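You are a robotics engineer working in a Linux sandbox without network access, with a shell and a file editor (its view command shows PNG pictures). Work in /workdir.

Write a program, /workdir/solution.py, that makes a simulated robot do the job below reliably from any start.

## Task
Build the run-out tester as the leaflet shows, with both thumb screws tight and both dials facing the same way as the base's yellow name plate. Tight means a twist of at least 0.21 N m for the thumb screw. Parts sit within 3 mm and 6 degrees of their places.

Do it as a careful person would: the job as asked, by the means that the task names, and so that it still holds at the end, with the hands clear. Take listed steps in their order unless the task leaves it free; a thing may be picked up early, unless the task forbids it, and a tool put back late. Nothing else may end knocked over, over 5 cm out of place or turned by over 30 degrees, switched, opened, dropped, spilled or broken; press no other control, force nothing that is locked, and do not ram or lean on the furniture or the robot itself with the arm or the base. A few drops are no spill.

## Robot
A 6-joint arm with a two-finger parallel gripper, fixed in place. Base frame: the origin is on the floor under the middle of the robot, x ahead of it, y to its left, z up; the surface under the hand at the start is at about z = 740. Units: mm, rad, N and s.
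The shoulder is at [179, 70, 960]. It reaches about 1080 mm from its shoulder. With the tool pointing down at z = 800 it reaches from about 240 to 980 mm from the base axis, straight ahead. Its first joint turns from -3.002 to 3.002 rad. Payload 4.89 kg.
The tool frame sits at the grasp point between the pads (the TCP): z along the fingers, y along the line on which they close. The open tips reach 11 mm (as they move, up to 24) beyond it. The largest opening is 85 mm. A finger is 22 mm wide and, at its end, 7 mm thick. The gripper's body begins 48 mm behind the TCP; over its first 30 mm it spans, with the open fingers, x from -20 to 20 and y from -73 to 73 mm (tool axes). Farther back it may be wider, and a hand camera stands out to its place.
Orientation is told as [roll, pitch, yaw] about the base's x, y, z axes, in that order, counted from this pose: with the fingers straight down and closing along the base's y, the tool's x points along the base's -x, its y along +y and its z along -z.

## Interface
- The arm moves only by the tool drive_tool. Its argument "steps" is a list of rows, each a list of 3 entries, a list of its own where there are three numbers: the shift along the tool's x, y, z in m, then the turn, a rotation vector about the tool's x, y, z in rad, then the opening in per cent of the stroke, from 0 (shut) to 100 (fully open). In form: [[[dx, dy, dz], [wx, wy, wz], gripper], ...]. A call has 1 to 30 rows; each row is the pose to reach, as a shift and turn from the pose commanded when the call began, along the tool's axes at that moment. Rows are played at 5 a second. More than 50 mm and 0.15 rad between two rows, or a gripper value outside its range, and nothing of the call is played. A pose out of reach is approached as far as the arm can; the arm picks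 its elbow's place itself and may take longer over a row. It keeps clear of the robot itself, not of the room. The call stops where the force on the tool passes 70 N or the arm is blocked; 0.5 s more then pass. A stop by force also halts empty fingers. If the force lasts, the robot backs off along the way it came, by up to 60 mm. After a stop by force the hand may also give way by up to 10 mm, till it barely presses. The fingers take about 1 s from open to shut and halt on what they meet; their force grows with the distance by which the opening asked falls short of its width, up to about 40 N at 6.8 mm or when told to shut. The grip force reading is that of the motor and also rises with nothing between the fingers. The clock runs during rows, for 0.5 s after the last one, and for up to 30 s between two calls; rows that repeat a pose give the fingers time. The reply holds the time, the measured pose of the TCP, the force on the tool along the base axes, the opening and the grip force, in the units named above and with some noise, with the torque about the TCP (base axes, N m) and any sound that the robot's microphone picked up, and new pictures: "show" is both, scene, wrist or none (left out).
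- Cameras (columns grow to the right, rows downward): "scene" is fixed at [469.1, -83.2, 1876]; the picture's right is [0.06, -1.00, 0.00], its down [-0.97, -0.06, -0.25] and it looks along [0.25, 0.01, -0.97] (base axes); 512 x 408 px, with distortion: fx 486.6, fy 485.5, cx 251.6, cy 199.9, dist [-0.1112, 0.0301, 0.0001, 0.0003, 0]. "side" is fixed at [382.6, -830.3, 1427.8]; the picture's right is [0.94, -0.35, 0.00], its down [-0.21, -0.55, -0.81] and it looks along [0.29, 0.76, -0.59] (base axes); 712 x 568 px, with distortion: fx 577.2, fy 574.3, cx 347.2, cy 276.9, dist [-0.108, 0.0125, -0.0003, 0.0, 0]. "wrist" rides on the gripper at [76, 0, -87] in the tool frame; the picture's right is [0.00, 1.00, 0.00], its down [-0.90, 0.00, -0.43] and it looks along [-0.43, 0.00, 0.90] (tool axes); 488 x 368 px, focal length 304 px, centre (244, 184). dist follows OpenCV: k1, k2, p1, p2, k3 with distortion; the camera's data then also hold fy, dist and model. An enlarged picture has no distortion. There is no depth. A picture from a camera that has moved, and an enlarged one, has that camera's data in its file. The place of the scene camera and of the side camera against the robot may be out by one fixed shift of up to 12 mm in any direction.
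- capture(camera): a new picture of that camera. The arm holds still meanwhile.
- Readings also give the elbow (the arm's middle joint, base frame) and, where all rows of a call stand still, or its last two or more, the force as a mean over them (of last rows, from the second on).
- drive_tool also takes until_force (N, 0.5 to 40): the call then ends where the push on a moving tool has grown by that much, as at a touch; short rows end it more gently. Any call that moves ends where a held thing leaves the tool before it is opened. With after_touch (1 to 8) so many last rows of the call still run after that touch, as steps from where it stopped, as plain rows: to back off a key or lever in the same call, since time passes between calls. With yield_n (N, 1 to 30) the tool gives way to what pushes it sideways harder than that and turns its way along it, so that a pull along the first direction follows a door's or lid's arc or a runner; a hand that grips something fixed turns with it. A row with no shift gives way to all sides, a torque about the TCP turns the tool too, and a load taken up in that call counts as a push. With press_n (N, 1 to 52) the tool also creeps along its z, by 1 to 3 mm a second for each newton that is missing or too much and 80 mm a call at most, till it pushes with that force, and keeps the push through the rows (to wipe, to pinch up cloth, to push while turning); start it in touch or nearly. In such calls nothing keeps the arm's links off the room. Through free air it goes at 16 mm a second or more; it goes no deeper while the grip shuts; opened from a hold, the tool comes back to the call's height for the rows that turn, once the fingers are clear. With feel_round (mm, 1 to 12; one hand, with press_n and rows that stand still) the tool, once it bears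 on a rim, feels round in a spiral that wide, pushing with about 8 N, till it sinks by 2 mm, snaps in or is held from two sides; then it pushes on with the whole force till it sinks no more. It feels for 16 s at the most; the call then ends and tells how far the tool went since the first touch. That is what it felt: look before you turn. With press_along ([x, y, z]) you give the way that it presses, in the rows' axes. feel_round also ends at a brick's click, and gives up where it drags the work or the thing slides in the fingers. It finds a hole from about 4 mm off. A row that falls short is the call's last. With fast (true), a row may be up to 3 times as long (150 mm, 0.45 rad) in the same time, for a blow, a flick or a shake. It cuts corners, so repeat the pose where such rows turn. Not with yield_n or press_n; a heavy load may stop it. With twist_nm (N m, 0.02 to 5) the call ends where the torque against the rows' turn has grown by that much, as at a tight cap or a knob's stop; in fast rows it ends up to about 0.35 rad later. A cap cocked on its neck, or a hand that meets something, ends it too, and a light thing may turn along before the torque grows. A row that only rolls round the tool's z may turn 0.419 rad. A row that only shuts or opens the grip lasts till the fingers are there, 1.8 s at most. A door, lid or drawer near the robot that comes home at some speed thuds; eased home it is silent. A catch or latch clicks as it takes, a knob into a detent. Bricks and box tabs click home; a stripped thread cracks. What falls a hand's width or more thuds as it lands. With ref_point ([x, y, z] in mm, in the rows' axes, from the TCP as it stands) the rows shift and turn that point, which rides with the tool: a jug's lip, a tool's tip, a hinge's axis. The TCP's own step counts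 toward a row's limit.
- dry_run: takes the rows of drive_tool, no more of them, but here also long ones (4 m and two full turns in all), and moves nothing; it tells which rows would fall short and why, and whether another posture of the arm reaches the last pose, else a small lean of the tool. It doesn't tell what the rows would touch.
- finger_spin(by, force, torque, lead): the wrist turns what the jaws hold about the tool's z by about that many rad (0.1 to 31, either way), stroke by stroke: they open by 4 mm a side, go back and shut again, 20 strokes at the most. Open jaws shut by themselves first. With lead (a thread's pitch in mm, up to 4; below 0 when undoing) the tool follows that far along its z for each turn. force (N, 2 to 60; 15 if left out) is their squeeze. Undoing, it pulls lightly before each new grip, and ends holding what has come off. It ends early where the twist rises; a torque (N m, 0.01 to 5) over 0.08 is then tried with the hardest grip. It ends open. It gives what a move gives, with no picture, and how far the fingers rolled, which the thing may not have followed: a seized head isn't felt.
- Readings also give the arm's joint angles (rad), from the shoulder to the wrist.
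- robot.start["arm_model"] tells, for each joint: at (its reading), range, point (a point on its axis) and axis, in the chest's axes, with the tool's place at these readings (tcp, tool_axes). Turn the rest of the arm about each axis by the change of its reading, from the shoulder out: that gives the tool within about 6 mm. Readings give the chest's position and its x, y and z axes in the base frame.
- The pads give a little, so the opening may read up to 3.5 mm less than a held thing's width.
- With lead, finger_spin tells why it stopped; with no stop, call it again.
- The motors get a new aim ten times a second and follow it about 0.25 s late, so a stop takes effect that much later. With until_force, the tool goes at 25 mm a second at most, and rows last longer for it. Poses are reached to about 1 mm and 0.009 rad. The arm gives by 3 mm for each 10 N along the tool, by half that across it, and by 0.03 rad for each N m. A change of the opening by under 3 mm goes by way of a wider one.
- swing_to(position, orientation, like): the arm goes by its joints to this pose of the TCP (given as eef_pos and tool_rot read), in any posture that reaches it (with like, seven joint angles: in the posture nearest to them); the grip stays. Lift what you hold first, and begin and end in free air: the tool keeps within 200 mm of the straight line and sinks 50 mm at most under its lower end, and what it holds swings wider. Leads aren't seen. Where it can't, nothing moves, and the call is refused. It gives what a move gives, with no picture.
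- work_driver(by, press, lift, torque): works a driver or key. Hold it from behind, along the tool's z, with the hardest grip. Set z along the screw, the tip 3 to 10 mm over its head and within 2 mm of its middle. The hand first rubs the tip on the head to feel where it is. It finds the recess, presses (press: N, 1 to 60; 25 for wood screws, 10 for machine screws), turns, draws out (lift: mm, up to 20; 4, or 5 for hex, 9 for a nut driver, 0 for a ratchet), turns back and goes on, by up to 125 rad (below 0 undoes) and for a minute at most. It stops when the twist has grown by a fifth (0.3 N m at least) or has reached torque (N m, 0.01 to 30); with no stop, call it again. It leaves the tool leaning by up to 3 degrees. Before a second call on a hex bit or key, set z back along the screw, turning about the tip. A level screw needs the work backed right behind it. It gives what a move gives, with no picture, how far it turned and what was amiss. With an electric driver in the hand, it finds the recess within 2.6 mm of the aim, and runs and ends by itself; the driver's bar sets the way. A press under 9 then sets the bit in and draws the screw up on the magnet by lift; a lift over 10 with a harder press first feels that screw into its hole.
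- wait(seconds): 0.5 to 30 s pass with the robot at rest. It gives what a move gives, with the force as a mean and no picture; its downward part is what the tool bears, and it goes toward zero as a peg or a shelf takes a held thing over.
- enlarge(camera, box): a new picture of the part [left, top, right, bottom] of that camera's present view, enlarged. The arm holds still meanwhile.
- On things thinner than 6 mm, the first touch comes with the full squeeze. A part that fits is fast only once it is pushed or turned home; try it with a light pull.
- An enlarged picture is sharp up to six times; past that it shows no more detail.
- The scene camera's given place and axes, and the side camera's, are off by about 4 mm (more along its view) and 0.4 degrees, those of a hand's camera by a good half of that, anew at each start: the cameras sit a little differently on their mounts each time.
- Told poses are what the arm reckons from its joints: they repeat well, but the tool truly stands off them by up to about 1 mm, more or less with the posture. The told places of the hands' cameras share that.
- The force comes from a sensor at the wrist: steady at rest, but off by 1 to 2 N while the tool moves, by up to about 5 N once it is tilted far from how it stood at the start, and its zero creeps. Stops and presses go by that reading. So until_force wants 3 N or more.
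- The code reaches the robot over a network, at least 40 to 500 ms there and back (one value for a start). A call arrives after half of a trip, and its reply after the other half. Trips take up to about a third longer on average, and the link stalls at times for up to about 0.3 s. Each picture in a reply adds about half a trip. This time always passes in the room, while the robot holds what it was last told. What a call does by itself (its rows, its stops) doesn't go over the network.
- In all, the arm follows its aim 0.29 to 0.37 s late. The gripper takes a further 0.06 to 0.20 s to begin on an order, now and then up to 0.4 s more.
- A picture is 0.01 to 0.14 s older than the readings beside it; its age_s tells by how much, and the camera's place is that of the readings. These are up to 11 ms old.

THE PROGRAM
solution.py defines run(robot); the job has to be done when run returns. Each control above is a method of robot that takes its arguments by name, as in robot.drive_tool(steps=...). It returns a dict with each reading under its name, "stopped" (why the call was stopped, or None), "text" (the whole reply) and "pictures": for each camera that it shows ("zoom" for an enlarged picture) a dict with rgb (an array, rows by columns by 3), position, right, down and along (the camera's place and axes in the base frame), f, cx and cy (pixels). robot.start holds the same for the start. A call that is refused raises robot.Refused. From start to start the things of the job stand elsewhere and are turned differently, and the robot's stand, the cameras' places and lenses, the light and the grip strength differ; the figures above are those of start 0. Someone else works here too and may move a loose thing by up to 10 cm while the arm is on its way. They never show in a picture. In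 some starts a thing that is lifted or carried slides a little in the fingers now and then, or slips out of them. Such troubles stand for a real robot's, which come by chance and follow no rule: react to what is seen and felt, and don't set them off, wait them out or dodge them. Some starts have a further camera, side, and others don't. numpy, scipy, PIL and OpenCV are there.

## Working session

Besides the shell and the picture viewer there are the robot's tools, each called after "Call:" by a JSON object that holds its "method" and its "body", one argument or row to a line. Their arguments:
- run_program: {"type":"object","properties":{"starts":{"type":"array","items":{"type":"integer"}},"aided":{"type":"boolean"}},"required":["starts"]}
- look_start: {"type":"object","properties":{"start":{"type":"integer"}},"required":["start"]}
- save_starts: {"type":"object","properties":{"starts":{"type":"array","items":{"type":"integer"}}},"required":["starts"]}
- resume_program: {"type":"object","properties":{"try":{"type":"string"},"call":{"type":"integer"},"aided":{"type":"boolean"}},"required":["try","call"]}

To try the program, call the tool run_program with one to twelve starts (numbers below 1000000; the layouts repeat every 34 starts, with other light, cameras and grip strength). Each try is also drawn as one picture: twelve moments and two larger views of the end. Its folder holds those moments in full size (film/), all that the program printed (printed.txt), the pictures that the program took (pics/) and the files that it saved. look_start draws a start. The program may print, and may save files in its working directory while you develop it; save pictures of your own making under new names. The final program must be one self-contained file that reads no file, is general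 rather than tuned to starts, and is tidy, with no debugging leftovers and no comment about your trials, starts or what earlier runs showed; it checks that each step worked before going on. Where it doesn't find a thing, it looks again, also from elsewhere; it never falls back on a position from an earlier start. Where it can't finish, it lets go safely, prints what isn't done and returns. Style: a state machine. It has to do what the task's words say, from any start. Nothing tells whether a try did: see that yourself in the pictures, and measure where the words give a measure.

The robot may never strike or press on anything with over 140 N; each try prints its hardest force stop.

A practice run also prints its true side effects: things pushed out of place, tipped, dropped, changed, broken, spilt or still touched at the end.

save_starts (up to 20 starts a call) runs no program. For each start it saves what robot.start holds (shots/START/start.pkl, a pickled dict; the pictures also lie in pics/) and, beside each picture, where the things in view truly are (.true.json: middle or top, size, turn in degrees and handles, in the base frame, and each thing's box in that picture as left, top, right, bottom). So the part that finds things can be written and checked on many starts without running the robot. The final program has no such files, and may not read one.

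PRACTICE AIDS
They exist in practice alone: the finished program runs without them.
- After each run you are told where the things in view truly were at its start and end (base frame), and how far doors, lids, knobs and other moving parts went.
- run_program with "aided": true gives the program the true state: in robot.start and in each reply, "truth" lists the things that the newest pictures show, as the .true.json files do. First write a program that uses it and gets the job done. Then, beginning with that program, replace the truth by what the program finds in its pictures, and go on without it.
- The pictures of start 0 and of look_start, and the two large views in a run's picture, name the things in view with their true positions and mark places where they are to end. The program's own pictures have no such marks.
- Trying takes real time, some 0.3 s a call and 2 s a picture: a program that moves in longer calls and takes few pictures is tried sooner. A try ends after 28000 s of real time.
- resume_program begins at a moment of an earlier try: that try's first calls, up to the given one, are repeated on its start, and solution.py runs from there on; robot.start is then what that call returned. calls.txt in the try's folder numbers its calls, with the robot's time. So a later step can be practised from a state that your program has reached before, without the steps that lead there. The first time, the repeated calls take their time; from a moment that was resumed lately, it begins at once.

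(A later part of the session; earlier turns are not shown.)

```bash
cd /workdir; cat src/a_head.py src/b_shapes.py
```

```text
"""Builds the run-out tester of the leaflet.

The scene camera maps the table. The hand camera, calibrated on the base, then
measures each part on the table, in the fingers and in its seat by fitting the
edges of its model. Grasps and paths are chosen with a model of arm and hand.
Lengths are in mm, angles in rad, and poses are 4 x 4 matrices.
"""
from copy import copy
from dataclasses import dataclass, replace
from functools import cached_property, lru_cache
from itertools import product

import cv2
import numpy as np
from scipy.spatial import cKDTree
from scipy.spatial.transform import Rotation

# ---------------------------------------------------------------- geometry

EX, EY, EZ = np.eye(3)
DEG = np.pi / 180


def pose(p=(0, 0, 0), R=np.eye(3)):
    T = np.eye(4)
    T[:3, :3], T[:3, 3] = R, p
    return T


def rot(vector):
    return Rotation.from_rotvec(vector).as_matrix()


def rotvec(R):
    return Rotation.from_matrix(R).as_rotvec()


def turn(vector):
    return pose(R=rot(vector))


def inv(T):
    return pose(-T[:3, :3].T @ T[:3, 3], T[:3, :3].T)


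def apply(T, points):
    return np.asarray(points, float) @ T[:3, :3].T + T[:3, 3]


def unit(v):
    return v / np.maximum(np.linalg.norm(v, axis=-1, keepdims=True), 1e-9)


def norm(v):
    return np.linalg.norm(v, axis=-1)


def heading(angle):
    return np.array([np.cos(angle), np.sin(angle), 0.0])


def azimuth(v):
    return np.arctan2(v[1], v[0])


def angle_between(a, b):
    return np.arctan2(norm(np.cross(a, b)), np.dot(a, b))


def align(a, b):
    """The least rotation that takes direction a to direction b."""
    axis = np.cross(a, b)
    if norm(axis) < 1e-9:
        axis = np.cross(a, EX if abs(a[0]) < 0.9 else EY)
    return rot(unit(axis) * angle_between(a, b))


def turned_about(T, centre, R):
    return pose(centre + R @ (T[:3, 3] - centre), R @ T[:3, :3])


def shifted(T, by):
    return pose(T[:3, 3] + by, T[:3, :3])


def between(A, B, share):
    """The pose at that share of the straight way from A to B."""
    R = A[:3, :3] @ rot(share * rotvec(A[:3, :3].T @ B[:3, :3]))
    return pose(A[:3, 3] + share * (B[:3, 3] - A[:3, 3]), R)


def gap(A, B):
    """Distance and angle from one pose to another."""
    return norm(A[:3, 3] - B[:3, 3]), norm(rotvec(A[:3, :3].T @ B[:3, :3]))


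def spaced(a, b, step):
    """Evenly spaced values from a to b, no more than step apart."""
    a, b = np.asarray(a, float), np.asarray(b, float)
    return np.linspace(a, b, int(np.ceil(np.linalg.norm(b - a) / step)) + 1)


# ---------------------------------------------------------------- shapes
# An edge sample is a row: point, tangent and the normals of its two faces.

def ring(centre, radius, normals, step):
    """Edge samples of a level circle; its normals are given as (outward, up)."""
    count = max(12, int(2 * np.pi * radius / step))
    a = np.arange(count) * 2 * np.pi / count
    out = np.c_[np.cos(a), np.sin(a), 0 * a]
    return np.hstack([centre + radius * out, np.cross(EZ, out)] + [out * r + EZ * z for r, z in normals])


def line(a, b, normals, step):
    a, b = np.asarray(a, float), np.asarray(b, float)
    count = max(2, int(norm(b - a) / step))
    points = a + np.outer((np.arange(count) + 0.5) / count, b - a)
    return np.hstack([points, np.tile(np.concatenate([unit(b - a), *normals]), (count, 1))])


def placed(edges, T):
    return (edges.reshape(-1, 4, 3) @ T[:3, :3].T).reshape(-1, 12) + np.r_[T[:3, 3], np.zeros(9)]


class Turned:
    """A solid of revolution about z; its outline (r, z) runs out, up and in again."""

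    def __init__(self, outline, at=np.eye(4), step=1.5):
        self.outline, self.at, self.step = np.array(outline, float), at, step
        r, z = self.outline.T
        top = np.argmax(z) + 1
        self.heights, self.radii = z[:top] + 1e-6 * np.arange(top), r[:top]
        self.bore = r.min()
        d = unit(np.roll(self.outline, -1, 0) - self.outline)
        self.normals = np.c_[d[:, 1], -d[:, 0]]
        self.creases = np.vstack([ring(z[i] * EZ, r[i], self.normals[[i - 1, i]], step)
                                  for i in range(len(r)) if r[i] > 0 and abs(d[i] @ d[i - 1]) < 0.95])
        self.walls = [(r[i], z[i], z[i + 1]) for i in range(top - 1)
                      if abs(r[i] - r[i + 1]) < 0.01 and z[i + 1] - z[i] > 2.5]
        self.hulls = [np.vstack([ring(z[k] * EZ, r[k], [], 4.0)[:, :3] for k in (i, i + 1)])
                      for i in range(top - 1) if z[i + 1] > z[i]]

    def edges(self, eye):
        rows, far = [self.creases], np.hypot(eye[0], eye[1])
        for r, low, high in self.walls:
            for side in (-1, 1) if far > r else ():
                rim = r * heading(azimuth(eye) + side * np.arccos(r / far))
                rows.append(line(rim + low * EZ, rim + high * EZ, [unit(eye - rim)] * 2, self.step * 0.7))
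        return np.vstack(rows)

    def inside(self, p, grow):
        r, z = np.hypot(p[..., 0], p[..., 1]), p[..., 2]
        reach = np.interp(z, self.heights, self.radii)
        if grow > 0:
            reach = np.max([np.interp(z + d, self.heights, self.radii) for d in (-grow, 0, grow)], 0)
        return ((z > self.heights[0] - grow) & (z < self.heights[-1] + grow) & (r < reach + grow)
                & ((r > self.bore - grow) | (self.bore == 0)))

    def skin(self, step):
        """Points all over the outside, with their normals."""
        rows = []
        for a, b, n in zip(self.outline, self.outline[1:], self.normals):
            rows += [ring(z * EZ, r, [n], step) for r, z in spaced(a, b, step) if r > 0]
        return np.vstack(rows)[:, [0, 1, 2, 6, 7, 8]]


class Block:
    """A box on its foot, with holes (x, y, radius, chamfer) from the top and a bevel or a notch along x."""

    def __init__(self, size, holes=(), bevel=0.0, notch=0.0, at=np.eye(4), step=3.0):
        self.size, self.holes, self.notch, self.at = np.array(size, float), holes, notch, at
        a, b, h = size[0] / 2, size[1] / 2, size[2]
        rows = []
        for s, t in product((-1, 1), (-1, 1)):
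            corner, inset = np.array([s * a, t * b, 0]), bevel * np.array([s, t, 0])
            x_mid, y_mid = corner * [0, 1, 0], corner * [1, 0, 0]
            top, shoulder, dip = h * EZ, (h - bevel) * EZ, t * notch * EY
            rows += [line(corner, x_mid, [t * EY, -EZ], step), line(corner, y_mid, [s * EX, -EZ], step),
                     line(corner + shoulder, x_mid + shoulder, [t * EY, EZ], step),
                     line(corner + shoulder, y_mid + shoulder + dip, [s * EX, EZ], step),
                     line(corner, corner + shoulder, [s * EX, t * EY], step)]
            if bevel:
                rows += [line(corner - inset + top, (corner - inset) * way + top, [EZ, EZ], step) for way in (EX, EY)]
            if notch:
                rows += [line(y_mid + top + dip, y_mid + top - notch * EZ, [s * EX, unit(EZ - t * EY)], step),
                         line(y_mid + top + dip, top + dip, [EZ, unit(EZ - t * EY)], step)]
        if notch:
            rows.append(line([-a, 0, h - notch], [a, 0, h - notch], [unit(EZ + EY), unit(EZ - EY)], step))
        for x, y, r, chamfer in holes:
            rows.append(ring([x, y, h], r + chamfer, [(0, 1), (0, 1)], 1.5))
            if chamfer:
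                rows.append(ring([x, y, h - chamfer], r, [(-0.7, 0.7), (-0.7, 0.7)], 1.5))
        self.creases = np.vstack(rows)
        self.hulls = [np.array(list(product((-a, a), (-b, b), (0, h))))]

    def edges(self, eye):
        return self.creases

    def inside(self, p, grow):
        x, y, z = np.moveaxis(p, -1, 0)
        roof = self.size[2] - np.clip(self.notch - abs(y), 0, None)
        within = (abs(x) < self.size[0] / 2 + grow) & (abs(y) < self.size[1] / 2 + grow) & (z > -grow) & (z < roof + grow)
        for a, b, r, chamfer in self.holes:
            within &= np.hypot(x - a, y - b) > r + np.clip(z - self.size[2] + chamfer, 0, None) - grow
        return within

    def skin(self, step):
        """Points all over the outside, with their normals."""
        low = -self.size * [0.5, 0.5, 0]
        high = low + self.size
        grid = np.array(list(product(*(spaced(a, b, step) for a, b in zip(low, high)))))
        normals = np.isclose(grid, high) * 1.0 - np.isclose(grid, low)
        return np.c_[grid, unit(normals)][normals.any(1) & self.inside(grid, 0.01)]


class Shape:
    """The model of a thing. For a part, z is up as it is built in and the origin is at its foot.

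    marks are edges drawn on it. painted tells which of its points have its colour, and trim which others are black.
    """

    def __init__(self, name, colour, solids, marks=None, painted=None, trim=None, spacing=3.0):
        self.name, self.colour, self.solids, self.marks = name, colour, solids, marks
        self.round = len(solids) == 1 and isinstance(solids[0], Turned)
        skins = [(s.at, s.skin(spacing)) for s in solids]
        self.points = np.vstack([apply(T, k[:, :3]) for T, k in skins])
        self.normals = np.vstack([k[:, 3:] @ T[:3, :3].T for T, k in skins])
        self.painted = painted(self.points) if painted else np.ones(len(self.points), bool)
        self.trim = trim(self.points) if trim else np.zeros(len(self.points), bool)
        self.low, self.high = self.points.min(0), self.points.max(0)
        self.middle = (self.low + self.high) / 2
        self.radius = norm(self.points - self.middle).max()

    def inside(self, p, grow=-0.25):
        within = np.all((p > self.low - 0.5 - grow) & (p < self.high + 0.5 + grow), -1)
        q = p[within]
        within[within] = np.any([s.inside(apply(inv(s.at), q), grow) for s in self.solids], 0)
        return within

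    def hulls(self, T):
        return [apply(T @ s.at, points) for s in self.solids for points in s.hulls]

    def edges(self, eye):
        """Points and tangents of the edges that face an eye, all in the shape's own frame."""
        rows = [] if self.marks is None else [self.marks]
        for s in self.solids:
            rows.append(placed(s.edges(apply(inv(s.at), eye)), s.at))
        e = np.vstack(rows)
        sight = unit(eye - e[:, :3])
        facing = np.maximum((sight * e[:, 6:9]).sum(1), (sight * e[:, 9:]).sum(1)) > 0.05
        return e[facing, :3], e[facing, 3:6]


def rod(radius, length, chamfer):
    r, c = radius, chamfer
    return [(0, 0), (r - c, 0), (r, c), (r, length - c), (r - c, length), (0, length)]


BASE_TOP, SOCKET_DEPTH = 27.0, 6.0
DOWEL_HOLES = [(x, y) for x in (-66, 66) for y in (20, -20)]
STOP_X, PILLAR_X, BUSH_X = -97.0, 132.0, 38.0
DIAL_CENTRE = 70.0
DIAL_FACE = pose([0, 0, DIAL_CENTRE], rot(90 * DEG * EX))
LEAFLET_SHEET = turn(-60 * DEG * EY)
FLAT = [(0, 1), (0, 1)]

BASE = Shape("tester base", "slate", [Block(
    (320, 100, BASE_TOP), [(x, y, 6.3, 1.0) for x, y in DOWEL_HOLES + [(STOP_X, 0)]]
    + [(x, 0, 13.3, 1.0) for x in (-PILLAR_X, PILLAR_X)], bevel=1.2, step=6.0)],
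    np.vstack([ring([x, 0, BASE_TOP - SOCKET_DEPTH], 4.3, FLAT, 1.5) for x in (-PILLAR_X, PILLAR_X)]))
BRIDGE = Shape("bridge", "blue", [Block(
    (296, 29.6, 12), [(0, 0, 5.5, 1.0)] + [(x, 0, 7.5, 1.0) for x in (-BUSH_X, BUSH_X)]
    + [(x, 0, 8.0, 1.0) for x in (-PILLAR_X, PILLAR_X)], step=4.0)])
VEE = Shape("vee block", "black", [Block((24, 62, 34), [(0, y, 6.55, 1.0) for y in (-20, 20)], notch=10, step=2.0)])
DOWEL = Shape("dowel", "steel", [Turned(rod(6, 32, 1.5), step=1.2)])
BAR = Shape("test bar", "steel", [Turned(rod(6, 176, 1.0), step=1.5)])
STOP = Shape("end stop", "brass", [Turned([(0, 0), (4.5, 0), (6, 1.5), (6, 14), (8, 14), (8, 57), (7, 58), (0, 58)])])
PILLAR = Shape("pillar", "steel", [Turned(
    [(4.5, 0), (11.5, 0), (13, 1.5), (13, 64.5), (12.5, 65), (7.5, 65), (7.5, 71.5), (6, 73), (5.3, 73), (4.5, 72.2)])])
COLLAR = Shape("collar", "red", [Turned(
    [(4.5, 0), (6.7, 0), (7.5, 0.8), (7.5, 3), (12.3, 3), (13, 3.7), (13, 12.3), (12.3, 13), (5.7, 13), (4.5, 11.8)])])
BUSH = Shape("bush", "brass", [Turned(
    [(4.2, 0), (6, 0), (7, 1), (7, 11), (10, 11), (10, 19.3), (9.3, 20), (5.45, 20), (4.2, 18.75)])])
PIN = Shape("orange pin", "orange", [Turned(
    [(0, 0), (3.8, 0), (5, 1.2), (5, 36), (10, 36), (10, 56), (8, 58), (0, 58)])], painted=lambda p: p[:, 2] > 36)
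SCREW = Shape("thumb screw", "black", [Turned(
    [(0, 0), (3, 0), (4, 1), (4, 96), (9, 96), (9, 100), (13.3, 100), (14.8, 101.5), (14.8, 114.5), (13.3, 116), (0, 116)])],
    painted=lambda p: p[:, 2] > 96)
DIAL = Shape("dial", "white", [
    Turned([(0, 0), (1, 0), (2, 1.2), (2, 20), (3.2, 20), (4, 20.8), (4, 42), (7, 42), (7, 48), (0, 48)]),
    Turned([(0, -8.6), (22.7, -8.6), (23.5, -7.8), (23.5, 3), (25, 3), (25, 8), (24, 9), (0, 9)], DIAL_FACE),
    Turned([(0, 0), (3.5, 0), (3.5, 8), (2.5, 9), (0, 9)], pose([0, 0, DIAL_CENTRE + 23]))],
    placed(ring([0, 0, 9], 22.6, FLAT, 1.5), DIAL_FACE),
    painted=lambda p: (p[:, 1] < -8.9) & (np.hypot(p[:, 0], p[:, 2] - DIAL_CENTRE) < 21),
    trim=lambda p: (p[:, 1] < -3.5) & (abs(np.hypot(p[:, 0], p[:, 2] - DIAL_CENTRE) - 24.5) < 1))

SCREW_RACK = Shape("screw rack", "white", [Block((230, 60, 52), [(x, 0, 4.3, 0.6) for x in (-80, -27, 27, 91)], step=5.0)])
PIN_RACK = Shape("pin rack", "white", [Block(
    (176, 88, 28), [(x, 24, 6.3, 0.7) for x in (-70, -23, 23, 70)] + [(x, -22.5, 5.4, 0.8) for x in (-40, 40)], step=5.0)])
CRADLE = Shape("cradle", "wood", [Block((140, 32, 5))] + [Block((12, 32, 13), at=pose([x, 0, 0])) for x in (-60, 60)]
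               + [Block((12, 9, 5), at=pose([x, y, 13]), step=2.5) for x, y in product((-60, 60), (-11.5, 11.5))])
LEAFLET = Shape("leaflet", "paper", [Block((297, 420, 3), step=7.0, at=LEAFLET_SHEET @ pose([148.5, 0, 0]))], placed(np.vstack(
    [line([x, -201.5, 3], [x, 201.5, 3], [EZ, EZ], 7.0) for x in np.linspace(6.5, 267, 4)]
    + [line([6.5, y, 3], [267, y, 3], [EZ, EZ], 7.0) for y in np.linspace(-201.5, 201.5, 5)]), LEAFLET_SHEET), spacing=7.0)
NAME_PLATE = np.array(list(product((-26, 26), (-52, -28), (8, BASE_TOP))))


@dataclass(eq=False)
class Thing:
    """A thing on the table, and how far its pose is to be trusted: 1 once the hand camera has borne it out."""
    shape: Shape
    T: np.ndarray
    built: bool = False
    trust: float = 1.0

    @property
    def middle(self):
        return apply(self.T, self.shape.middle)

    @property
    def points(self):
        return apply(self.T, self.shape.points)
```

```bash
cd /workdir; cat src/c_vision.py
```

```text
# ---------------------------------------------------------------- fitting models to pictures

SIGHT_STEPS = np.r_[0.8, 1.6, 2.5, 3.5, np.arange(5, 30, 2.0), np.arange(30, 125, 4.0)]


def sample(image, uv):
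    """Values of an image at picture coordinates, whose whole numbers are the pixels' corners."""
    flat = (uv.reshape(-1, 2) - 0.5).astype(np.float32)
    grid = np.pad(flat, ((0, -len(flat) % 512 + 512), (0, 0))).reshape(-1, 512, 2)
    values = cv2.remap(image, grid, None, cv2.INTER_LINEAR, borderMode=cv2.BORDER_REPLICATE)
    return values.reshape(-1, *image.shape[2:])[:len(flat)].reshape(*uv.shape[:-1], *image.shape[2:])


class View:
    """A pinhole picture, its camera's pose, and the things (shape, pose) that may hide others in it."""

    def __init__(self, rgb, T, f, centre, screens=()):
        self.rgb, self.T, self.f, self.centre = rgb, T, f, np.asarray(centre, float)
        self.size = np.array(rgb.shape[1::-1])
        self.screens = list(screens)

    @property
    def eye(self):
        return self.T[:3, 3]

    def project(self, points):
        c = (points - self.eye) @ self.T[:3, :3]
        depth = np.maximum(c[..., 2], 1e-3)
        return c[..., :2] / depth[..., None] * self.f + self.centre, depth

    def on_level(self, uv, z):
        """The points of height z that are seen at these picture coordinates."""
        xy = (np.asarray(uv, float) - self.centre) / self.f
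        rays = np.concatenate([xy, np.ones_like(xy[..., :1])], -1) @ self.T[:3, :3].T
        return self.eye + rays * (z - self.eye[2]) / rays[..., 2:]

    def cover(self, hulls, grow=0):
        """The mask of the pixels that convex bodies cover, grown by so many pixels."""
        mask = np.zeros(self.size[::-1], np.uint8)
        for points in hulls:
            uv, depth = self.project(points)
            if (depth > 10).sum() > 2:
                corners = cv2.convexHull(np.clip(uv[depth > 10], -2e4, 2e4).astype(np.int32))
                cv2.fillConvexPoly(mask, corners, 1)
                if grow:
                    cv2.polylines(mask, [corners], True, int(grow > 0), 2 * abs(grow))
        return mask > 0

    def frames(self, uv, margin=2):
        return np.all((uv > margin) & (uv < self.size - margin), -1)

    @cached_property
    def slopes(self):
        """Gradients of the three colours along u and v, in units of the picture's grain or of a soft shadow."""
        image = cv2.GaussianBlur(self.rgb.astype(np.float32), (0, 0), 0.8)
        level = np.sqrt(cv2.blur(image.mean(2), (3, 3)) + 30)[..., None]
        du, dv = (cv2.Scharr(image, -1, *d) / (32 * level) for d in ((1, 0), (0, 1)))
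        size = np.sqrt((du[::3, ::3] ** 2).sum(2))
        grain = np.clip(np.median(size[size > 0]) if size.any() else 0, 0.06, 0.1)
        return du / grain, dv / grain

    def unhidden(self, points, shape, T, screens=()):
        """Which points of a thing the camera can see."""
        seen, sights = self.frames(self.project(points)[0]), unit(self.eye - points)
        rays = points[seen, None] + sights[seen, None] * SIGHT_STEPS[:, None]
        seen[seen] = ~shape.inside(apply(inv(T), rays)).any(1)
        for other, where in [*self.screens, *screens]:
            offsets = apply(where, other.middle) - points
            along = (offsets * sights).sum(1)
            behind = seen & (norm(offsets - along[:, None] * sights) < other.radius) & (along > -other.radius)
            if behind.any():
                steps = along[behind, None] + np.linspace(-1, 1, 60) * other.radius
                steps = np.clip(steps, 0.8, norm(self.eye - points[behind])[:, None])
                rays = points[behind, None] + sights[behind, None] * steps[..., None]
                seen[behind] = ~other.inside(apply(inv(where), rays)).any(1)
        return seen

    def outline(self, shape, T, screens=()):
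        """The visible edge samples of a thing: points and their normals in the picture."""
        points, tangents = shape.edges(apply(inv(T), self.eye))
        points, tangents = apply(T, points), tangents @ T[:3, :3].T
        uv, depth = self.project(points)
        along = (self.project(points + 0.1 * tangents)[0] - uv) * depth[:, None] / (0.1 * self.f)
        keep = self.unhidden(points, shape, T, screens) & (norm(along) > 0.2)
        return points[keep], unit(along[keep])[:, ::-1] * [1, -1]


class Probe:
    """The edges that a picture holds across the outline of a thing."""

    def __init__(self, view, shape, T, reach, screens=()):
        self.view = view
        points, self.normals = view.outline(shape, T, screens)
        self.local = apply(inv(T), points)
        self.uv, depth = view.project(points)
        self.pixel = depth / view.f
        half = int(np.clip(reach / np.median(self.pixel) if len(points) else 0, 4, 60))
        steps = np.arange(-half, half + 1.0)
        at = self.uv[:, None] + steps[:, None] * self.normals[:, None]
        du, dv = (sample(s, at) for s in view.slopes)
        nu, nv = self.normals.T[..., None, None]
        across = norm(du * nu + dv * nv)
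        strength = (across - 1.5 * norm(dv * nu - du * nv))[:, 1:-1] * view.frames(at[:, 1:-1])
        a, b, c = across[:, :-2], across[:, 1:-1], across[:, 2:]
        peaks = np.where((b >= a) & (b > c), np.clip(strength - 2, 0, None), 0)
        best = np.argsort(-peaks, 1)[:, :8]
        offsets = steps[1:-1] + 0.5 * (a - c) / np.minimum(a - 2 * b + c, -1e-6)
        self.offsets = np.take_along_axis(offsets, best, 1)
        peaks = np.take_along_axis(peaks, best, 1)
        self.weights = peaks / (peaks + 3)

    def match(self, T, blur):
        """For each sample: its point, the way across its edge, how far off the edge is, and the trust in that."""
        view, points = self.view, apply(T, self.local)
        uv, depth = view.project(points)
        misses = (self.offsets - ((uv - self.uv) * self.normals).sum(1)[:, None]) * self.pixel[:, None]
        width = np.maximum(blur, 0.7 * self.pixel)
        w = self.weights * np.exp(-0.5 * (misses / width[:, None]) ** 2)
        total = w.sum(1)
        across = np.c_[self.normals, -((uv - view.centre) * self.normals).sum(1) / view.f] @ view.T[:3, :3].T
        return points, across, (w * misses).sum(1) / (total + 1e-9), total / (total + 0.15) / width ** 2

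    def support(self, T):
        """For each sample, how well the picture bears it out, from 0 to 1."""
        uv = self.view.project(apply(T, self.local))[0]
        misses = self.offsets - ((uv - self.uv) * self.normals).sum(1)[:, None]
        width = np.maximum(0.3 / self.pixel, 0.9)[:, None]
        return (np.sqrt(self.weights) * np.exp(-0.5 * (misses / width) ** 2)).max(1, initial=0)


@dataclass
class Fit:
    T: np.ndarray
    score: float
    samples: int


def fit(shape, T, views, shift, tilt, reach=3.0, screens=()):
    """Refines a pose. shift and tilt tell how far it may be off along and about the views' x, y and z."""
    prior = np.diag(np.r_[np.broadcast_to(tilt, 3), np.broadcast_to(shift, 3)] ** -2.0) * 6
    start, first = T, apply(T, shape.middle)
    for blurs in ((reach, reach * 0.7, reach * 0.5, reach * 0.35), (reach * 0.3, reach * 0.2, 0.3), (0.25, 0.2, 0.2)):
        probes = [Probe(v, shape, T, 2.5 * blurs[0], screens) for v in views]
        for blur in np.repeat(blurs, 2):
            middle = apply(T, shape.middle)
            points, across, misses, trust = map(np.concatenate, zip(*(p.match(T, max(blur, 0.2)) for p in probes)))
            J = np.c_[np.cross(points - middle, across), across]
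            drift = np.r_[rotvec(T[:3, :3] @ start[:3, :3].T), middle - first]
            H = J.T @ (J * trust[:, None]) + prior
            if shape.round:
                H[:3, :3] += 1e6 * np.outer(T[:3, 2], T[:3, 2])
            step = np.linalg.solve(H, J.T @ (trust * misses) - prior @ drift)
            T = shifted(turned_about(T, middle, rot(step[:3])), step[3:])
    support = np.concatenate([p.support(T) for p in probes])
    return Fit(T, support.sum() / (len(support) + 5), len(support))


def fit_mount(shape, T, views, reach=5.0):
    """Fits the error of a camera's given pose together with the place and heading of a thing that it saw.

    The views are corrected in place. Returns the correction, in the camera's own frame, and the thing's fit.
    """
    error, prior = np.eye(4), np.diag(np.r_[[0.006] * 3, [3.0] * 3, 1, 50, 50] ** -2.0)
    for blurs in ((reach, reach * 0.7, reach * 0.5), (reach * 0.4, reach * 0.25, 0.6), (0.5, 0.4, 0.3), (0.3, 0.25, 0.2)):
        probes = [Probe(v, shape, T, 2.5 * blurs[0]) for v in views]
        for blur in np.repeat(blurs, 3):
            H, g = prior.copy(), -prior @ np.r_[rotvec(error[:3, :3]), error[:3, 3], 0, 0, 0]
            for probe in probes:
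                points, across, misses, trust = probe.match(T, blur)
                R, trust = probe.view.T[:3, :3], trust / max(len(points), 100) * 10
                J = np.c_[-np.cross(points - probe.view.eye, across) @ R, -across @ R,
                          np.cross(points - T[:3, 3], across)[:, 2], across[:, :2]]
                H += J.T @ (J * trust[:, None])
                g += J.T @ (trust * misses)
            step = np.linalg.solve(H, g)
            change = pose(step[3:6], rot(step[:3]))
            error, T = error @ change, shifted(turned_about(T, T[:3, 3], rot(step[6] * EZ)), [*step[7:], 0])
            for view in views:
                view.T = view.T @ change
    support = np.concatenate([p.support(T) for p in probes])
    return error, Fit(T, support.sum() / (len(support) + 5), len(support))
```

```bash
cd /workdir; cat src/d_survey.py
```

```text
# ---------------------------------------------------------------- finding things on the table

TABLE_Z = 740.0
MAP_X, MAP_Y, MAP_PIXEL = (300.0, 1160.0), (-780.0, 620.0), 0.7
TABLE_COLOUR = np.array([180.0, 171.0, 152.0])
BEARINGS = 12
LEVEL, LEVEL_TURN = (2, 2, 0.01), (1e-4, 1e-4, 0.03)


def to_pixels(picture, points):
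    """Where points show in a fixed camera's whole picture, with its lens distortion."""
    d = points - picture["position"]
    xy = np.stack([d @ picture["right"], d @ picture["down"]], -1) / (d @ picture["along"])[..., None]
    k1, k2 = picture.get("dist", (0, 0))[:2]
    r2 = (xy ** 2).sum(-1, keepdims=True)
    return xy * (1 + k1 * r2 + k2 * r2 ** 2) * [picture["f"], picture.get("fy", picture["f"])] + [picture["cx"], picture["cy"]]


def view_of(picture):
    axes = Rotation.from_matrix(np.c_[picture["right"], picture["down"], picture["along"]]).as_matrix()
    return View(picture["rgb"], pose(picture["position"], axes), picture["f"], (picture["cx"], picture["cy"]))


def table_grid(step):
    xs, ys = np.arange(MAP_X[1], MAP_X[0], -step) - step / 2, np.arange(MAP_Y[1], MAP_Y[0], -step) - step / 2
    return np.stack(np.broadcast_arrays(xs[:, None], ys, TABLE_Z), -1)


def tile_boxes(picture):
    """Boxes of a fixed camera's picture that, enlarged, cover the table at the map's scale."""
    size = np.array(picture["rgb"].shape[1::-1])
    uv = to_pixels(picture, table_grid(10.0)[3:-3, 3:-3].reshape(-1, 3))
    uv = uv[np.all((uv > 0) & (uv < size), 1)]
    box = size * MAP_PIXEL * picture["f"] / (picture["position"][2] - TABLE_Z)
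    corners = product(*(spaced(a, max(a, b - s), s - 8) for a, b, s in zip(uv.min(0), uv.max(0), box)))
    return [[int(c) for c in (*at, *(at + box))] for at in np.array(list(corners))
            if np.all((uv > at + 4) & (uv < at + box - 4), 1).sum() > 10]


def stitch(whole, tiles):
    """One view, looking straight down from the camera's place, with the table's colour made standard."""
    grid = table_grid(MAP_PIXEL)
    total, weight = np.zeros(grid.shape, np.float32), np.zeros(grid.shape[:2], np.float32)
    for tile in tiles:
        uv = tile.project(grid[::8, ::8])[0]
        rows, columns = np.nonzero(tile.frames(uv))
        if len(rows):
            inner = grid[8 * rows, 8 * columns]
            gain = np.median((sample(whole["rgb"], to_pixels(whole, inner)) + 1.0) / (sample(tile.rgb, uv[rows, columns]) + 1.0), 0)
            area = np.s_[max(8 * rows.min() - 8, 0):8 * rows.max() + 8, max(8 * columns.min() - 8, 0):8 * columns.max() + 8]
            uv = tile.project(grid[area])[0]
            w = np.clip(np.minimum(uv, tile.size - uv).min(-1) - 1, 0, 30) ** 3
            total[area] += sample(tile.rgb, uv) * gain * w[..., None]
            weight[area] += w
    rgb = total / np.maximum(weight, 1e-6)[..., None]
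    middle = (weight > 0) & (abs(grid[..., 0] - 680) < 220) & (abs(grid[..., 1] + 60) < 400)
    rgb = (rgb * TABLE_COLOUR / np.median(rgb[middle], 0)).astype(np.float32)
    eye = np.asarray(whole["position"], float)
    centre = (MAP_Y[1] - eye[1]) / MAP_PIXEL, (MAP_X[1] - eye[0]) / MAP_PIXEL
    return View(rgb, pose(eye, np.c_[-EY, -EX, -EZ]), (eye[2] - TABLE_Z) / MAP_PIXEL, centre)


def in_standard_colours(view, things, gain):
    """A hand camera's view with the table's colour made standard, and the gain that did it; gain is a first guess."""
    bare = ~view.cover([h for t in things for h in t.shape.hulls(t.T)] + [h for s, T in view.screens for h in s.hulls(T)], 6)
    if gain is not None:
        bare &= colour_masks((view.rgb * gain).astype(np.float32))["table"]
    if bare.mean() > 0.05 or gain is None:
        gain = TABLE_COLOUR / np.median(view.rgb[bare], 0)
    return View((view.rgb * gain).astype(np.float32), view.T, view.f, view.centre, view.screens), gain


def colour_masks(rgb):
    """Which pixels have which of the things' colours, once the table's colour is standard."""
    h, s, v = cv2.split(cv2.cvtColor(cv2.GaussianBlur(rgb, (0, 0), 0.8), cv2.COLOR_RGB2HSV))
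    beige = (h > 25) & (h < 60) & (s > 0.095) & (s < 0.27)
    return {"black": (v < 90) & (v > 3) & (s < 0.55) & ~(beige & (v > 72)),
            "red": ((h < 12) | (h > 345)) & (s > 0.5) & (v > 45),
            "orange": (h > 12) & (h < 34) & (s > 0.72) & (v > 140),
            "brass": (h > 34) & (h < 60) & (s > 0.38) & (v > 55),
            "wood": (h > 18) & (h < 38) & (s > 0.36) & (s < 0.75) & (v > 70),
            "blue": (h > 200) & (h < 235) & (s > 0.5) & (v > 45),
            "slate": (h > 180) & (h < 250) & (s > 0.07) & (s < 0.42) & (v > 50) & (v < 160),
            "white": (s < 0.1) & (v > 175),
            "steel": ((s < 0.085) | (h > 90) & (h < 300) & (s < 0.2)) & (v > 40),
            "table": beige & (v > 72)}


class Responses:
    """For each of a few bearings, how near each pixel of a view is to an edge of that bearing."""

    def __init__(self, view, spread):
        self.view = view
        du, dv = view.slopes
        uu, vv, uv = (du * du).sum(2), (dv * dv).sum(2), (du * dv).sum(2)
        size, angle = np.sqrt(uu + vv), 0.5 * np.arctan2(2 * uv, uu - vv)
        grid = np.stack(np.meshgrid(*(np.arange(n) + 0.5 for n in view.size)), -1)
        across = np.stack([np.cos(angle), np.sin(angle)], -1)
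        crest = (size >= sample(size, grid + across)) & (size >= sample(size, grid - across))
        self.edges = np.where(crest, np.clip((size - 2.5) / 5, 0, 1), 0).astype(np.float32)
        self.angle, self.spread = angle, spread
        self.maps = np.zeros((BEARINGS, *size.shape), np.float32)
        self.refresh(np.s_[:, :])

    def refresh(self, area):
        for k in range(BEARINGS):
            aligned = self.edges[area] * np.cos(self.angle[area] - k * np.pi / BEARINGS) ** 10
            near = cv2.GaussianBlur(aligned.astype(np.float32), (0, 0), self.spread) * 2.5 * self.spread
            self.maps[k][area] = np.minimum(near, 1)

    def blurred(self, spread):
        other = copy(self)
        other.spread, other.maps = spread, np.empty_like(self.maps)
        other.refresh(np.s_[:, :])
        return other

    def forget(self, mask):
        """Takes the edges under a mask out."""
        if mask.any():
            x, y, w, h = cv2.boundingRect(mask.astype(np.uint8))
            self.edges[mask] = 0
            self.refresh(np.s_[max(y - 12, 0):y + h + 12, max(x - 12, 0):x + w + 12])

    def scores(self, shape, T, shifts, screens=()):
        """How well the thing's outline meets edges, for each of these shifts of it."""
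        view = self.view
        points, normals = view.outline(shape, T, screens)
        every = len(points) // 160 + 1
        points, normals = points[::every], normals[::every]
        middle = apply(T, shape.middle)
        moves = np.rint(view.project(middle + shifts)[0] - view.project(middle)[0]).astype(int)
        at = np.floor(view.project(points)[0]).astype(int) + moves[:, None]
        u, v = np.clip(at[..., 0], 0, view.size[0] - 1), np.clip(at[..., 1], 0, view.size[1] - 1)
        k = np.rint(np.arctan2(normals[:, 1], normals[:, 0]) / np.pi * BEARINGS).astype(int) % BEARINGS
        return self.maps[k, v, u].sum(1) / (len(points) + 8)


def search(shape, poses, responses, radius, step, count=3, screens=()):
    """The best few of these poses, each at its best level shift."""
    shifts, found = level_shifts(radius, step), []
    for T in poses:
        scores = np.mean([r.scores(shape, T, shifts, screens) for r in responses], 0)
        found.append(Fit(shifted(T, shifts[scores.argmax()]), scores.max(), 0))
    return sorted(found, key=lambda f: -f.score)[:count]


def lying(pitch):
    return rot((90 - pitch) * DEG * EY)


UPRIGHT, UPTURNED = np.eye(3), rot(np.pi * EX)

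# The ways in which a thing comes to rest: its rotation, the turns about the vertical
# that differ, their step, and how much better than the usual way this one must fit.
RESTS = {
    BASE: [(UPRIGHT, 360, 1.5, 0)], BRIDGE: [(UPRIGHT, 180, 1.5, 0)], CRADLE: [(UPRIGHT, 180, 3, 0)],
    SCREW_RACK: [(UPRIGHT, 360, 2, 0)], PIN_RACK: [(UPRIGHT, 360, 2, 0)],
    VEE: [(UPRIGHT, 180, 6, 0), (lying(0), 360, 8, 0.05), (UPTURNED, 180, 8, 0.2), (rot(90 * DEG * EX), 360, 8, 0.1)],
    DOWEL: [(UPRIGHT, 1, 1, 0), (lying(0), 180, 8, 0)],
    BAR: [(lying(0), 180, 1.5, 0)],
    STOP: [(UPRIGHT, 1, 1, 0), (lying(0), 360, 6, 0), (UPTURNED, 1, 1, 0.1)],
    PILLAR: [(UPRIGHT, 1, 1, 0), (lying(0), 360, 5, 0)],
    COLLAR: [(UPRIGHT, 1, 1, 0), (lying(0), 360, 12, 0.03), (UPTURNED, 1, 1, 0.05)],
    BUSH: [(UPRIGHT, 1, 1, 0), (lying(0), 360, 12, 0.03), (lying(16), 360, 12, 0.03), (UPTURNED, 1, 1, 0.05)],
    PIN: [(UPRIGHT, 1, 1, 0), (lying(8), 360, 6, 0), (lying(0), 360, 6, 0), (UPTURNED, 1, 1, 0.05)],
    SCREW: [(lying(6), 360, 3, 0), (UPTURNED, 1, 1, 0.1)],
    DIAL: [(rot(-90 * DEG * EX), 360, 3, 0), (rot(90 * DEG * EX), 360, 4, 0.1)],
}


@dataclass
class Find:
    """A pose that a picture suggests for a thing. The handicap of its way of resting is taken off the score."""
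    T: np.ndarray
    score: float
    handicap: float


def resting(shape, R, at, level):
    """The pose with this rotation whose middle is over a point and whose lowest point is at a level."""
    middle = R @ shape.middle
    return pose([at[0] - middle[0], at[1] - middle[1], level - (shape.points @ R[2]).min()], R)


def grown(mask, pixels):
    disc = cv2.getStructuringElement(cv2.MORPH_ELLIPSE, (2 * abs(pixels) + 1,) * 2)
    return (cv2.dilate if pixels > 0 else cv2.erode)(mask.astype(np.uint8), disc) > 0


def blobs(mask, least):
    """The pixel coordinates of each patch of a mask that has at least that many pixels, largest first."""
    _, labels, stats, _ = cv2.connectedComponentsWithStats(mask.astype(np.uint8))
    found = [np.argwhere(labels[y:y + h, x:x + w] == i)[:, ::-1] + [x + 0.5, y + 0.5]
             for i, (x, y, w, h, area) in enumerate(stats) if i and area >= least]
    return sorted(found, key=len, reverse=True)


def level_shifts(radius, step):
    line = np.arange(-np.floor(radius / step), np.floor(radius / step) + 1) * step
    return np.array([(x, y, 0) for x, y in product(line, line) if np.hypot(x, y) <= radius])


class Chart:
    """A view from above, in standard colours, and what the things found in it so far explain."""

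    def __init__(self, view):
        self.pixel = view.project(view.on_level(view.size / 2, TABLE_Z + 10))[1] / view.f
        self.view, self.masks, self.responses = view, colour_masks(view.rgb), Responses(view, max(1.2, 0.5 / self.pixel))
        self.explained = grown(~view.rgb.any(2), 3)
        for shape, T in view.screens:
            self.explained |= view.cover(shape.hulls(T), 5)
        self.responses.forget(self.explained)
        self.things, self.evidence, self.accounts = [], {}, {}

    def table_outline(self):
        uv = np.vstack(blobs(grown(self.masks["table"] & ~self.explained, -4), 20000))
        return self.view.on_level(cv2.convexHull(uv.astype(np.float32))[:, 0], TABLE_Z)

    def keep_to(self, table):
        self.explained |= ~self.view.cover([table])

    def explain(self, thing):
        """Takes a thing out of the view, but for what lies on top of a flat one."""
        view, shape, T = self.view, thing.shape, thing.T
        mask = view.cover(shape.hulls(T), round(2.8 / self.pixel))
        if shape in DECKS:
            block = shape.solids[0]
            own = [ring([x, y, block.size[2]], r + c, [], 3.0)[:, :3] for x, y, r, c in block.holes]
            own = view.cover([apply(T, points) for points in own + [NAME_PLATE] * (shape is BASE)], round(1.5 / self.pixel))
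            own |= self.masks[shape.colour] | self.masks["steel"] & (shape.colour == "white")
            mask &= own | ~view.cover([apply(T, block.hulls[0][1::2])], -2)
        self.explained |= mask
        self.responses.forget(grown(mask, -2) | mask & ~grown(~self.explained & ~self.masks["table"], 3))
        self.things.append(thing)
        self.evidence = {}

    def patches(self, colour, least):
        mask = self.masks[colour] & ~self.explained
        return blobs(grown(grown(grown(mask, 1), -2), 1), least)

    def leftovers(self):
        """The patches that are neither table nor a known thing; thin ones count only if they have a strong colour."""
        mask = grown(grown(~self.explained & ~self.masks["table"], 1), -round(2.8 / self.pixel))
        strong = np.any([self.masks[colour] for colour in ("black", "red", "orange", "brass")], 0) & ~self.explained
        return blobs(grown(mask | grown(strong, -round(1 / self.pixel)), round(2 / self.pixel)), 90 / self.pixel ** 2)

    def has_colour(self, uv, shape):
        """Whether a fair share of these pixels have a colour of a shape."""
        u, v = uv.astype(int).T
        return (self.masks[shape.colour] | self.masks["black"] & shape.trim.any())[v, u].mean() > 0.15

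    def tints(self, shape, T):
        """Points of a thing that show its colour, and its bare ones. Steel mirrors the table but where it faces up."""
        points, normals = apply(T, shape.points), shape.normals @ T[:3, :3].T
        facing, up = (unit(self.view.eye - points) * normals).sum(1) > 0.3, normals[:, 2] > 0.6
        groups = {"black": shape.trim, shape.colour: shape.painted & (up if shape.colour == "steel" else True),
                  "any": ~shape.painted & ~shape.trim & up}
        return {colour: np.random.default_rng(0).permutation(points[facing & group])[:120]
                for colour, group in groups.items() if (facing & group).any()}

    def likeness(self, tints, shifts):
        """How far the points have their colours, from -1 to 1, for each of these shifts."""
        view, table, scores = self.view, self.masks["table"], []
        for colour, points in tints.items():
            if colour not in self.evidence:
                signs = np.where(self.masks.get(colour, ~table), 1, np.where(table, -1, -0.4)) * ~self.explained
                self.evidence[colour] = cv2.GaussianBlur(signs.astype(np.float32), (0, 0), 1.0)
            middle = points.mean(0)
            at = view.project(points)[0] + (view.project(middle + shifts)[0] - view.project(middle)[0])[:, None]
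            scores.append(sample(self.evidence[colour], at).mean(1))
        return np.mean(scores or [np.zeros(len(shifts))], 0)

    def levels(self, uv):
        """The heights on which a thing that shows at these pixels may rest."""
        found = [TABLE_Z]
        for deck in (t for t in self.things if t.shape in DECKS):
            top = deck.T[2, 3] + DECKS[deck.shape]
            local = apply(inv(deck.T), self.view.on_level(uv, top + 8))
            if np.all(abs(local[:, :2]) < deck.shape.high[:2] + 6, 1).mean() > 0.25:
                found.append(top)
        return found

    def guesses(self, shape, uv):
        """Poses of a shape that put its colour on a patch, the likeliest first, each with its kind of rest."""
        found = []
        rotations = [(kind, rot(a * DEG * EZ) @ R) for kind, (R, span, step, _) in enumerate(RESTS[shape])
                     for a in np.arange(0, span, step)]
        for level, (kind, R) in product(self.levels(uv), rotations):
            T = resting(shape, R, self.view.on_level(uv.mean(0), level), level)
            tints = self.tints(shape, T)
            if shape.colour in tints:
                points = tints[shape.colour]
                patch = self.view.on_level(uv, points[:, 2].mean()) - points.mean(0)
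                excess = norm(patch - patch.mean(0)).max() - norm(points - points.mean(0)).max()
                shifts = patch.mean(0) + level_shifts(3 + abs(excess), max(1.2, abs(excess) / 9))
                if excess > 15:
                    shifts = np.vstack([shifts, patch[::len(patch) // 500 + 1]])
                scores = self.likeness(tints, shifts)
                found.append((scores.max(), shifted(T, shifts[scores.argmax()]), kind))
        return sorted(found, key=lambda f: -f[0])

    def rating(self, shape, T, shifts=np.zeros((1, 3))):
        return 0.7 * self.responses.scores(shape, T, shifts) + 0.3 * self.likeness(self.tints(shape, T), shifts)

    def confirm(self, thing):
        """Takes a thing out of the view if it shows about where it is thought to be, and tells whether it does."""
        shifts = level_shifts(5.0, 1.0)
        ratings = self.rating(thing.shape, thing.T, shifts)
        if ratings.max() > 0.33:
            self.explain(Thing(thing.shape, shifted(thing.T, shifts[ratings.argmax()])))
        return ratings.max() > 0.33

    def explain_patch(self, shape, uv):
        """The poses of a shape that best account for a patch of its colour, one for each likely kind of rest."""
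        guesses = self.guesses(shape, uv)
        shifts = level_shifts(18.0, 1.0) if shape in DECKS else level_shifts(5.0, np.clip(1.5 * self.pixel, 0.5, 0.7))
        rated, best = [], {}
        for rank, (likeness, T, kind) in enumerate(guesses):
            if (rank < 150 or RESTS[shape][kind][1] == 1) and likeness > max(guesses[0][0] - 0.35, -0.2):
                scores = self.rating(shape, T, shifts) - RESTS[shape][kind][3]
                rated.append((scores.max(), shifted(T, shifts[scores.argmax()]), kind))
        rated.sort(key=lambda r: -r[0])
        for rank, (score, T, kind) in enumerate(rated):
            if rank < (8 if shape.radius > 80 else 3) or kind not in best and score > rated[0][0] - 0.15:
                fitted, handicap = fit(shape, T, [self.view], (3, 3, 0.01), (1e-4, 1e-4, 0.05), 2.0).T, RESTS[shape][kind][3]
                options = [Find(T, score, handicap), Find(fitted, self.rating(shape, fitted)[0] + 0.01 - handicap, handicap)]
                best[kind] = max(options + [best.get(kind, options[0])], key=lambda f: f.score)
        return list(best.values())

    def find(self, shape, least_score):
        """The places that a shape may have in what is left of the view, the likeliest first."""
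        least, most = PATCH_AREAS[shape]
        found = []
        for uv in [p for p in self.patches(shape.colour, least / self.pixel ** 2) if len(p) * self.pixel ** 2 < most][:14]:
            key = shape, len(uv), *uv[0]
            if key not in self.accounts:
                self.accounts[key] = self.explain_patch(shape, uv)
            found += self.accounts[key]
        return sorted((f for f in found if f.score > least_score), key=lambda f: -f.score)

    def find_leaflet(self):
        """The leaflet is where the edges are densest; it leans away from the robot."""
        near_paper = cv2.blur(self.masks["table"].astype(np.float32), (101, 101))
        density = cv2.blur(self.responses.edges * near_paper, (401, 201))
        at = self.view.on_level(np.unravel_index(density.argmax(), density.shape)[::-1], TABLE_Z + 100)
        poses = [pose([at[0] - 60, at[1], TABLE_Z], rot(a * DEG * EZ) @ rot(lean * DEG * EY))
                 for a, lean in product(np.arange(-20, 20.1, 1.0), (-4, 0, 4))]
        rough = search(LEAFLET, poses, [Responses(self.view, 3.5)], 140, 3.5, 6)
        return max((fit(LEAFLET, f.T, [self.view], (5, 5, 1), (1e-4, 0.05, 0.03), 5.0) for f in rough), key=lambda f: f.score)


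# Flat things on which others may lie, with the height of their tops.
DECKS = {BASE: BASE_TOP, BRIDGE: 12.0, CRADLE: 10.0, SCREW_RACK: 52.0, PIN_RACK: 28.0}
# The least and the most area of its colour that a thing may show, merged with others or partly hidden.
PATCH_AREAS = {BASE: (8000, 60000), BRIDGE: (1200, 15000), SCREW_RACK: (4000, 25000), PIN_RACK: (5000, 25000),
               CRADLE: (500, 9000), DIAL: (400, 3500), VEE: (500, 9000), SCREW: (200, 6000), COLLAR: (90, 2000),
               PIN: (90, 2000), STOP: (100, 3000), BUSH: (80, 3000), PILLAR: (100, 4000), BAR: (120, 4000), DOWEL: (20, 1200)}


def fit_leaning(shape, T, views):
    """The pose of a thing that may lie on or against others, from its pose as the first view has it."""
    middle, responses = apply(T, shape.middle), [Responses(v, 0.6 * v.f / norm(v.eye - apply(T, shape.middle))) for v in views]
    sight, step = unit(views[0].eye - middle), min(2.5 / shape.radius, 6 * DEG)
    rises = np.arange(max(TABLE_Z - apply(T, shape.points)[:, 2].min() - 1, -55), 55, 0.8)
    shifts = (level_shifts(1.7, 0.8)[:, None] + rises[:, None] * sight / sight[2]).reshape(-1, 3)
    tilts = level_shifts(26 * DEG, step)
    if shape.round and abs(T[2, 2]) < 0.7:
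        tilts = np.outer(np.arange(-30 * DEG, 30 * DEG, step / 2), unit(np.cross(EZ, T[:3, 2])))
    elif shape is BRIDGE:
        tilts = np.outer(np.arange(-8 * DEG, 8 * DEG, step / 2), T[:3, 1])
    found = []
    for tilt in tilts:
        P = turned_about(T, middle, rot(tilt))
        scores = np.mean([r.scores(shape, P, shifts) for r in responses], 0)
        scores[apply(P, shape.points)[:, 2].min() + shifts[:, 2] < TABLE_Z - 2.5] = 0
        found.append((scores.max(), shifted(P, shifts[scores.argmax()])))
    return max((fit(shape, P, views, 3, 0.1, 2.0) for _, P in sorted(found, key=lambda f: -f[0])[:5]), key=lambda f: f.score)


def is_supported(shape, T, screens):
    """Whether a thing can rest in a tilted or raised pose: it touches another, and sinks into nothing."""
    points = apply(T, shape.points)
    touches, sinks = ([other.inside(apply(inv(P), points), grow).any() for other, P in screens] for grow in (3.5, -3.0))
    return any(touches) and not any(sinks) and points[:, 2].min() > TABLE_Z - 2


def likeliest_pose(shape, finds, views):
    """Which of the poses that the first view suggests, or which leaning one near them, all the views bear out best."""
    fits = [fit(shape, f.T, views, LEVEL, LEVEL_TURN, 1.5) for f in finds]
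    plain = max(zip(fits, finds), key=lambda pair: pair[0].score - pair[1].handicap)[0]
    leaning = fit_leaning(shape, plain.T, views)
    raised = abs(apply(leaning.T, shape.points) - apply(plain.T, shape.points))[:, 2].max()
    doubt = 0.05 if raised > 3 and is_supported(shape, leaning.T, views[0].screens) else 0.22
    return leaning if leaning.score > plain.score + doubt else plain


def fit_propped(shape, uv, charts):
    """The pose of a thing that shows at these pixels of the first chart and may be propped up in any way."""
    views, rng, poses = [c.view for c in charts], np.random.default_rng(0), []
    for R in Rotation.random(400 if shape.round else 1500, random_state=0).as_matrix():
        T = resting(shape, R, (0, 0), TABLE_Z)
        bulk = apply(T, shape.points.mean(0))
        poses.append(shifted(T, views[0].on_level(uv.mean(0), bulk[2]) - bulk))
    for radius, step, keep, scatter in ((26, 3.0, 24, 9 * DEG), (8, 1.6, 10, 4 * DEG), (4, 0.8, 6, 0)):
        shifts, rated = level_shifts(radius, step), []
        responses = [c.responses.blurred(step / c.pixel) for c in charts]
        for T in poses:
            scores = np.mean([0.6 * r.scores(shape, T, shifts) + 0.4 * c.likeness(c.tints(shape, T), shifts)
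                              for c, r in zip(charts, responses)], 0)
            rated.append(Fit(shifted(T, shifts[scores.argmax()]), scores.max(), 0))
        best = sorted(rated, key=lambda f: -f.score)[:keep]
        poses = [resting(shape, rot(change) @ f.T[:3, :3], apply(f.T, shape.middle), TABLE_Z)
                 for f in best for change in rng.normal(0, scatter, (20, 3)) * (np.arange(20) > 0)[:, None]]
    return max((fit(shape, f.T, views, 3, 0.1, 2.5) for f in best), key=lambda f: f.score)
```

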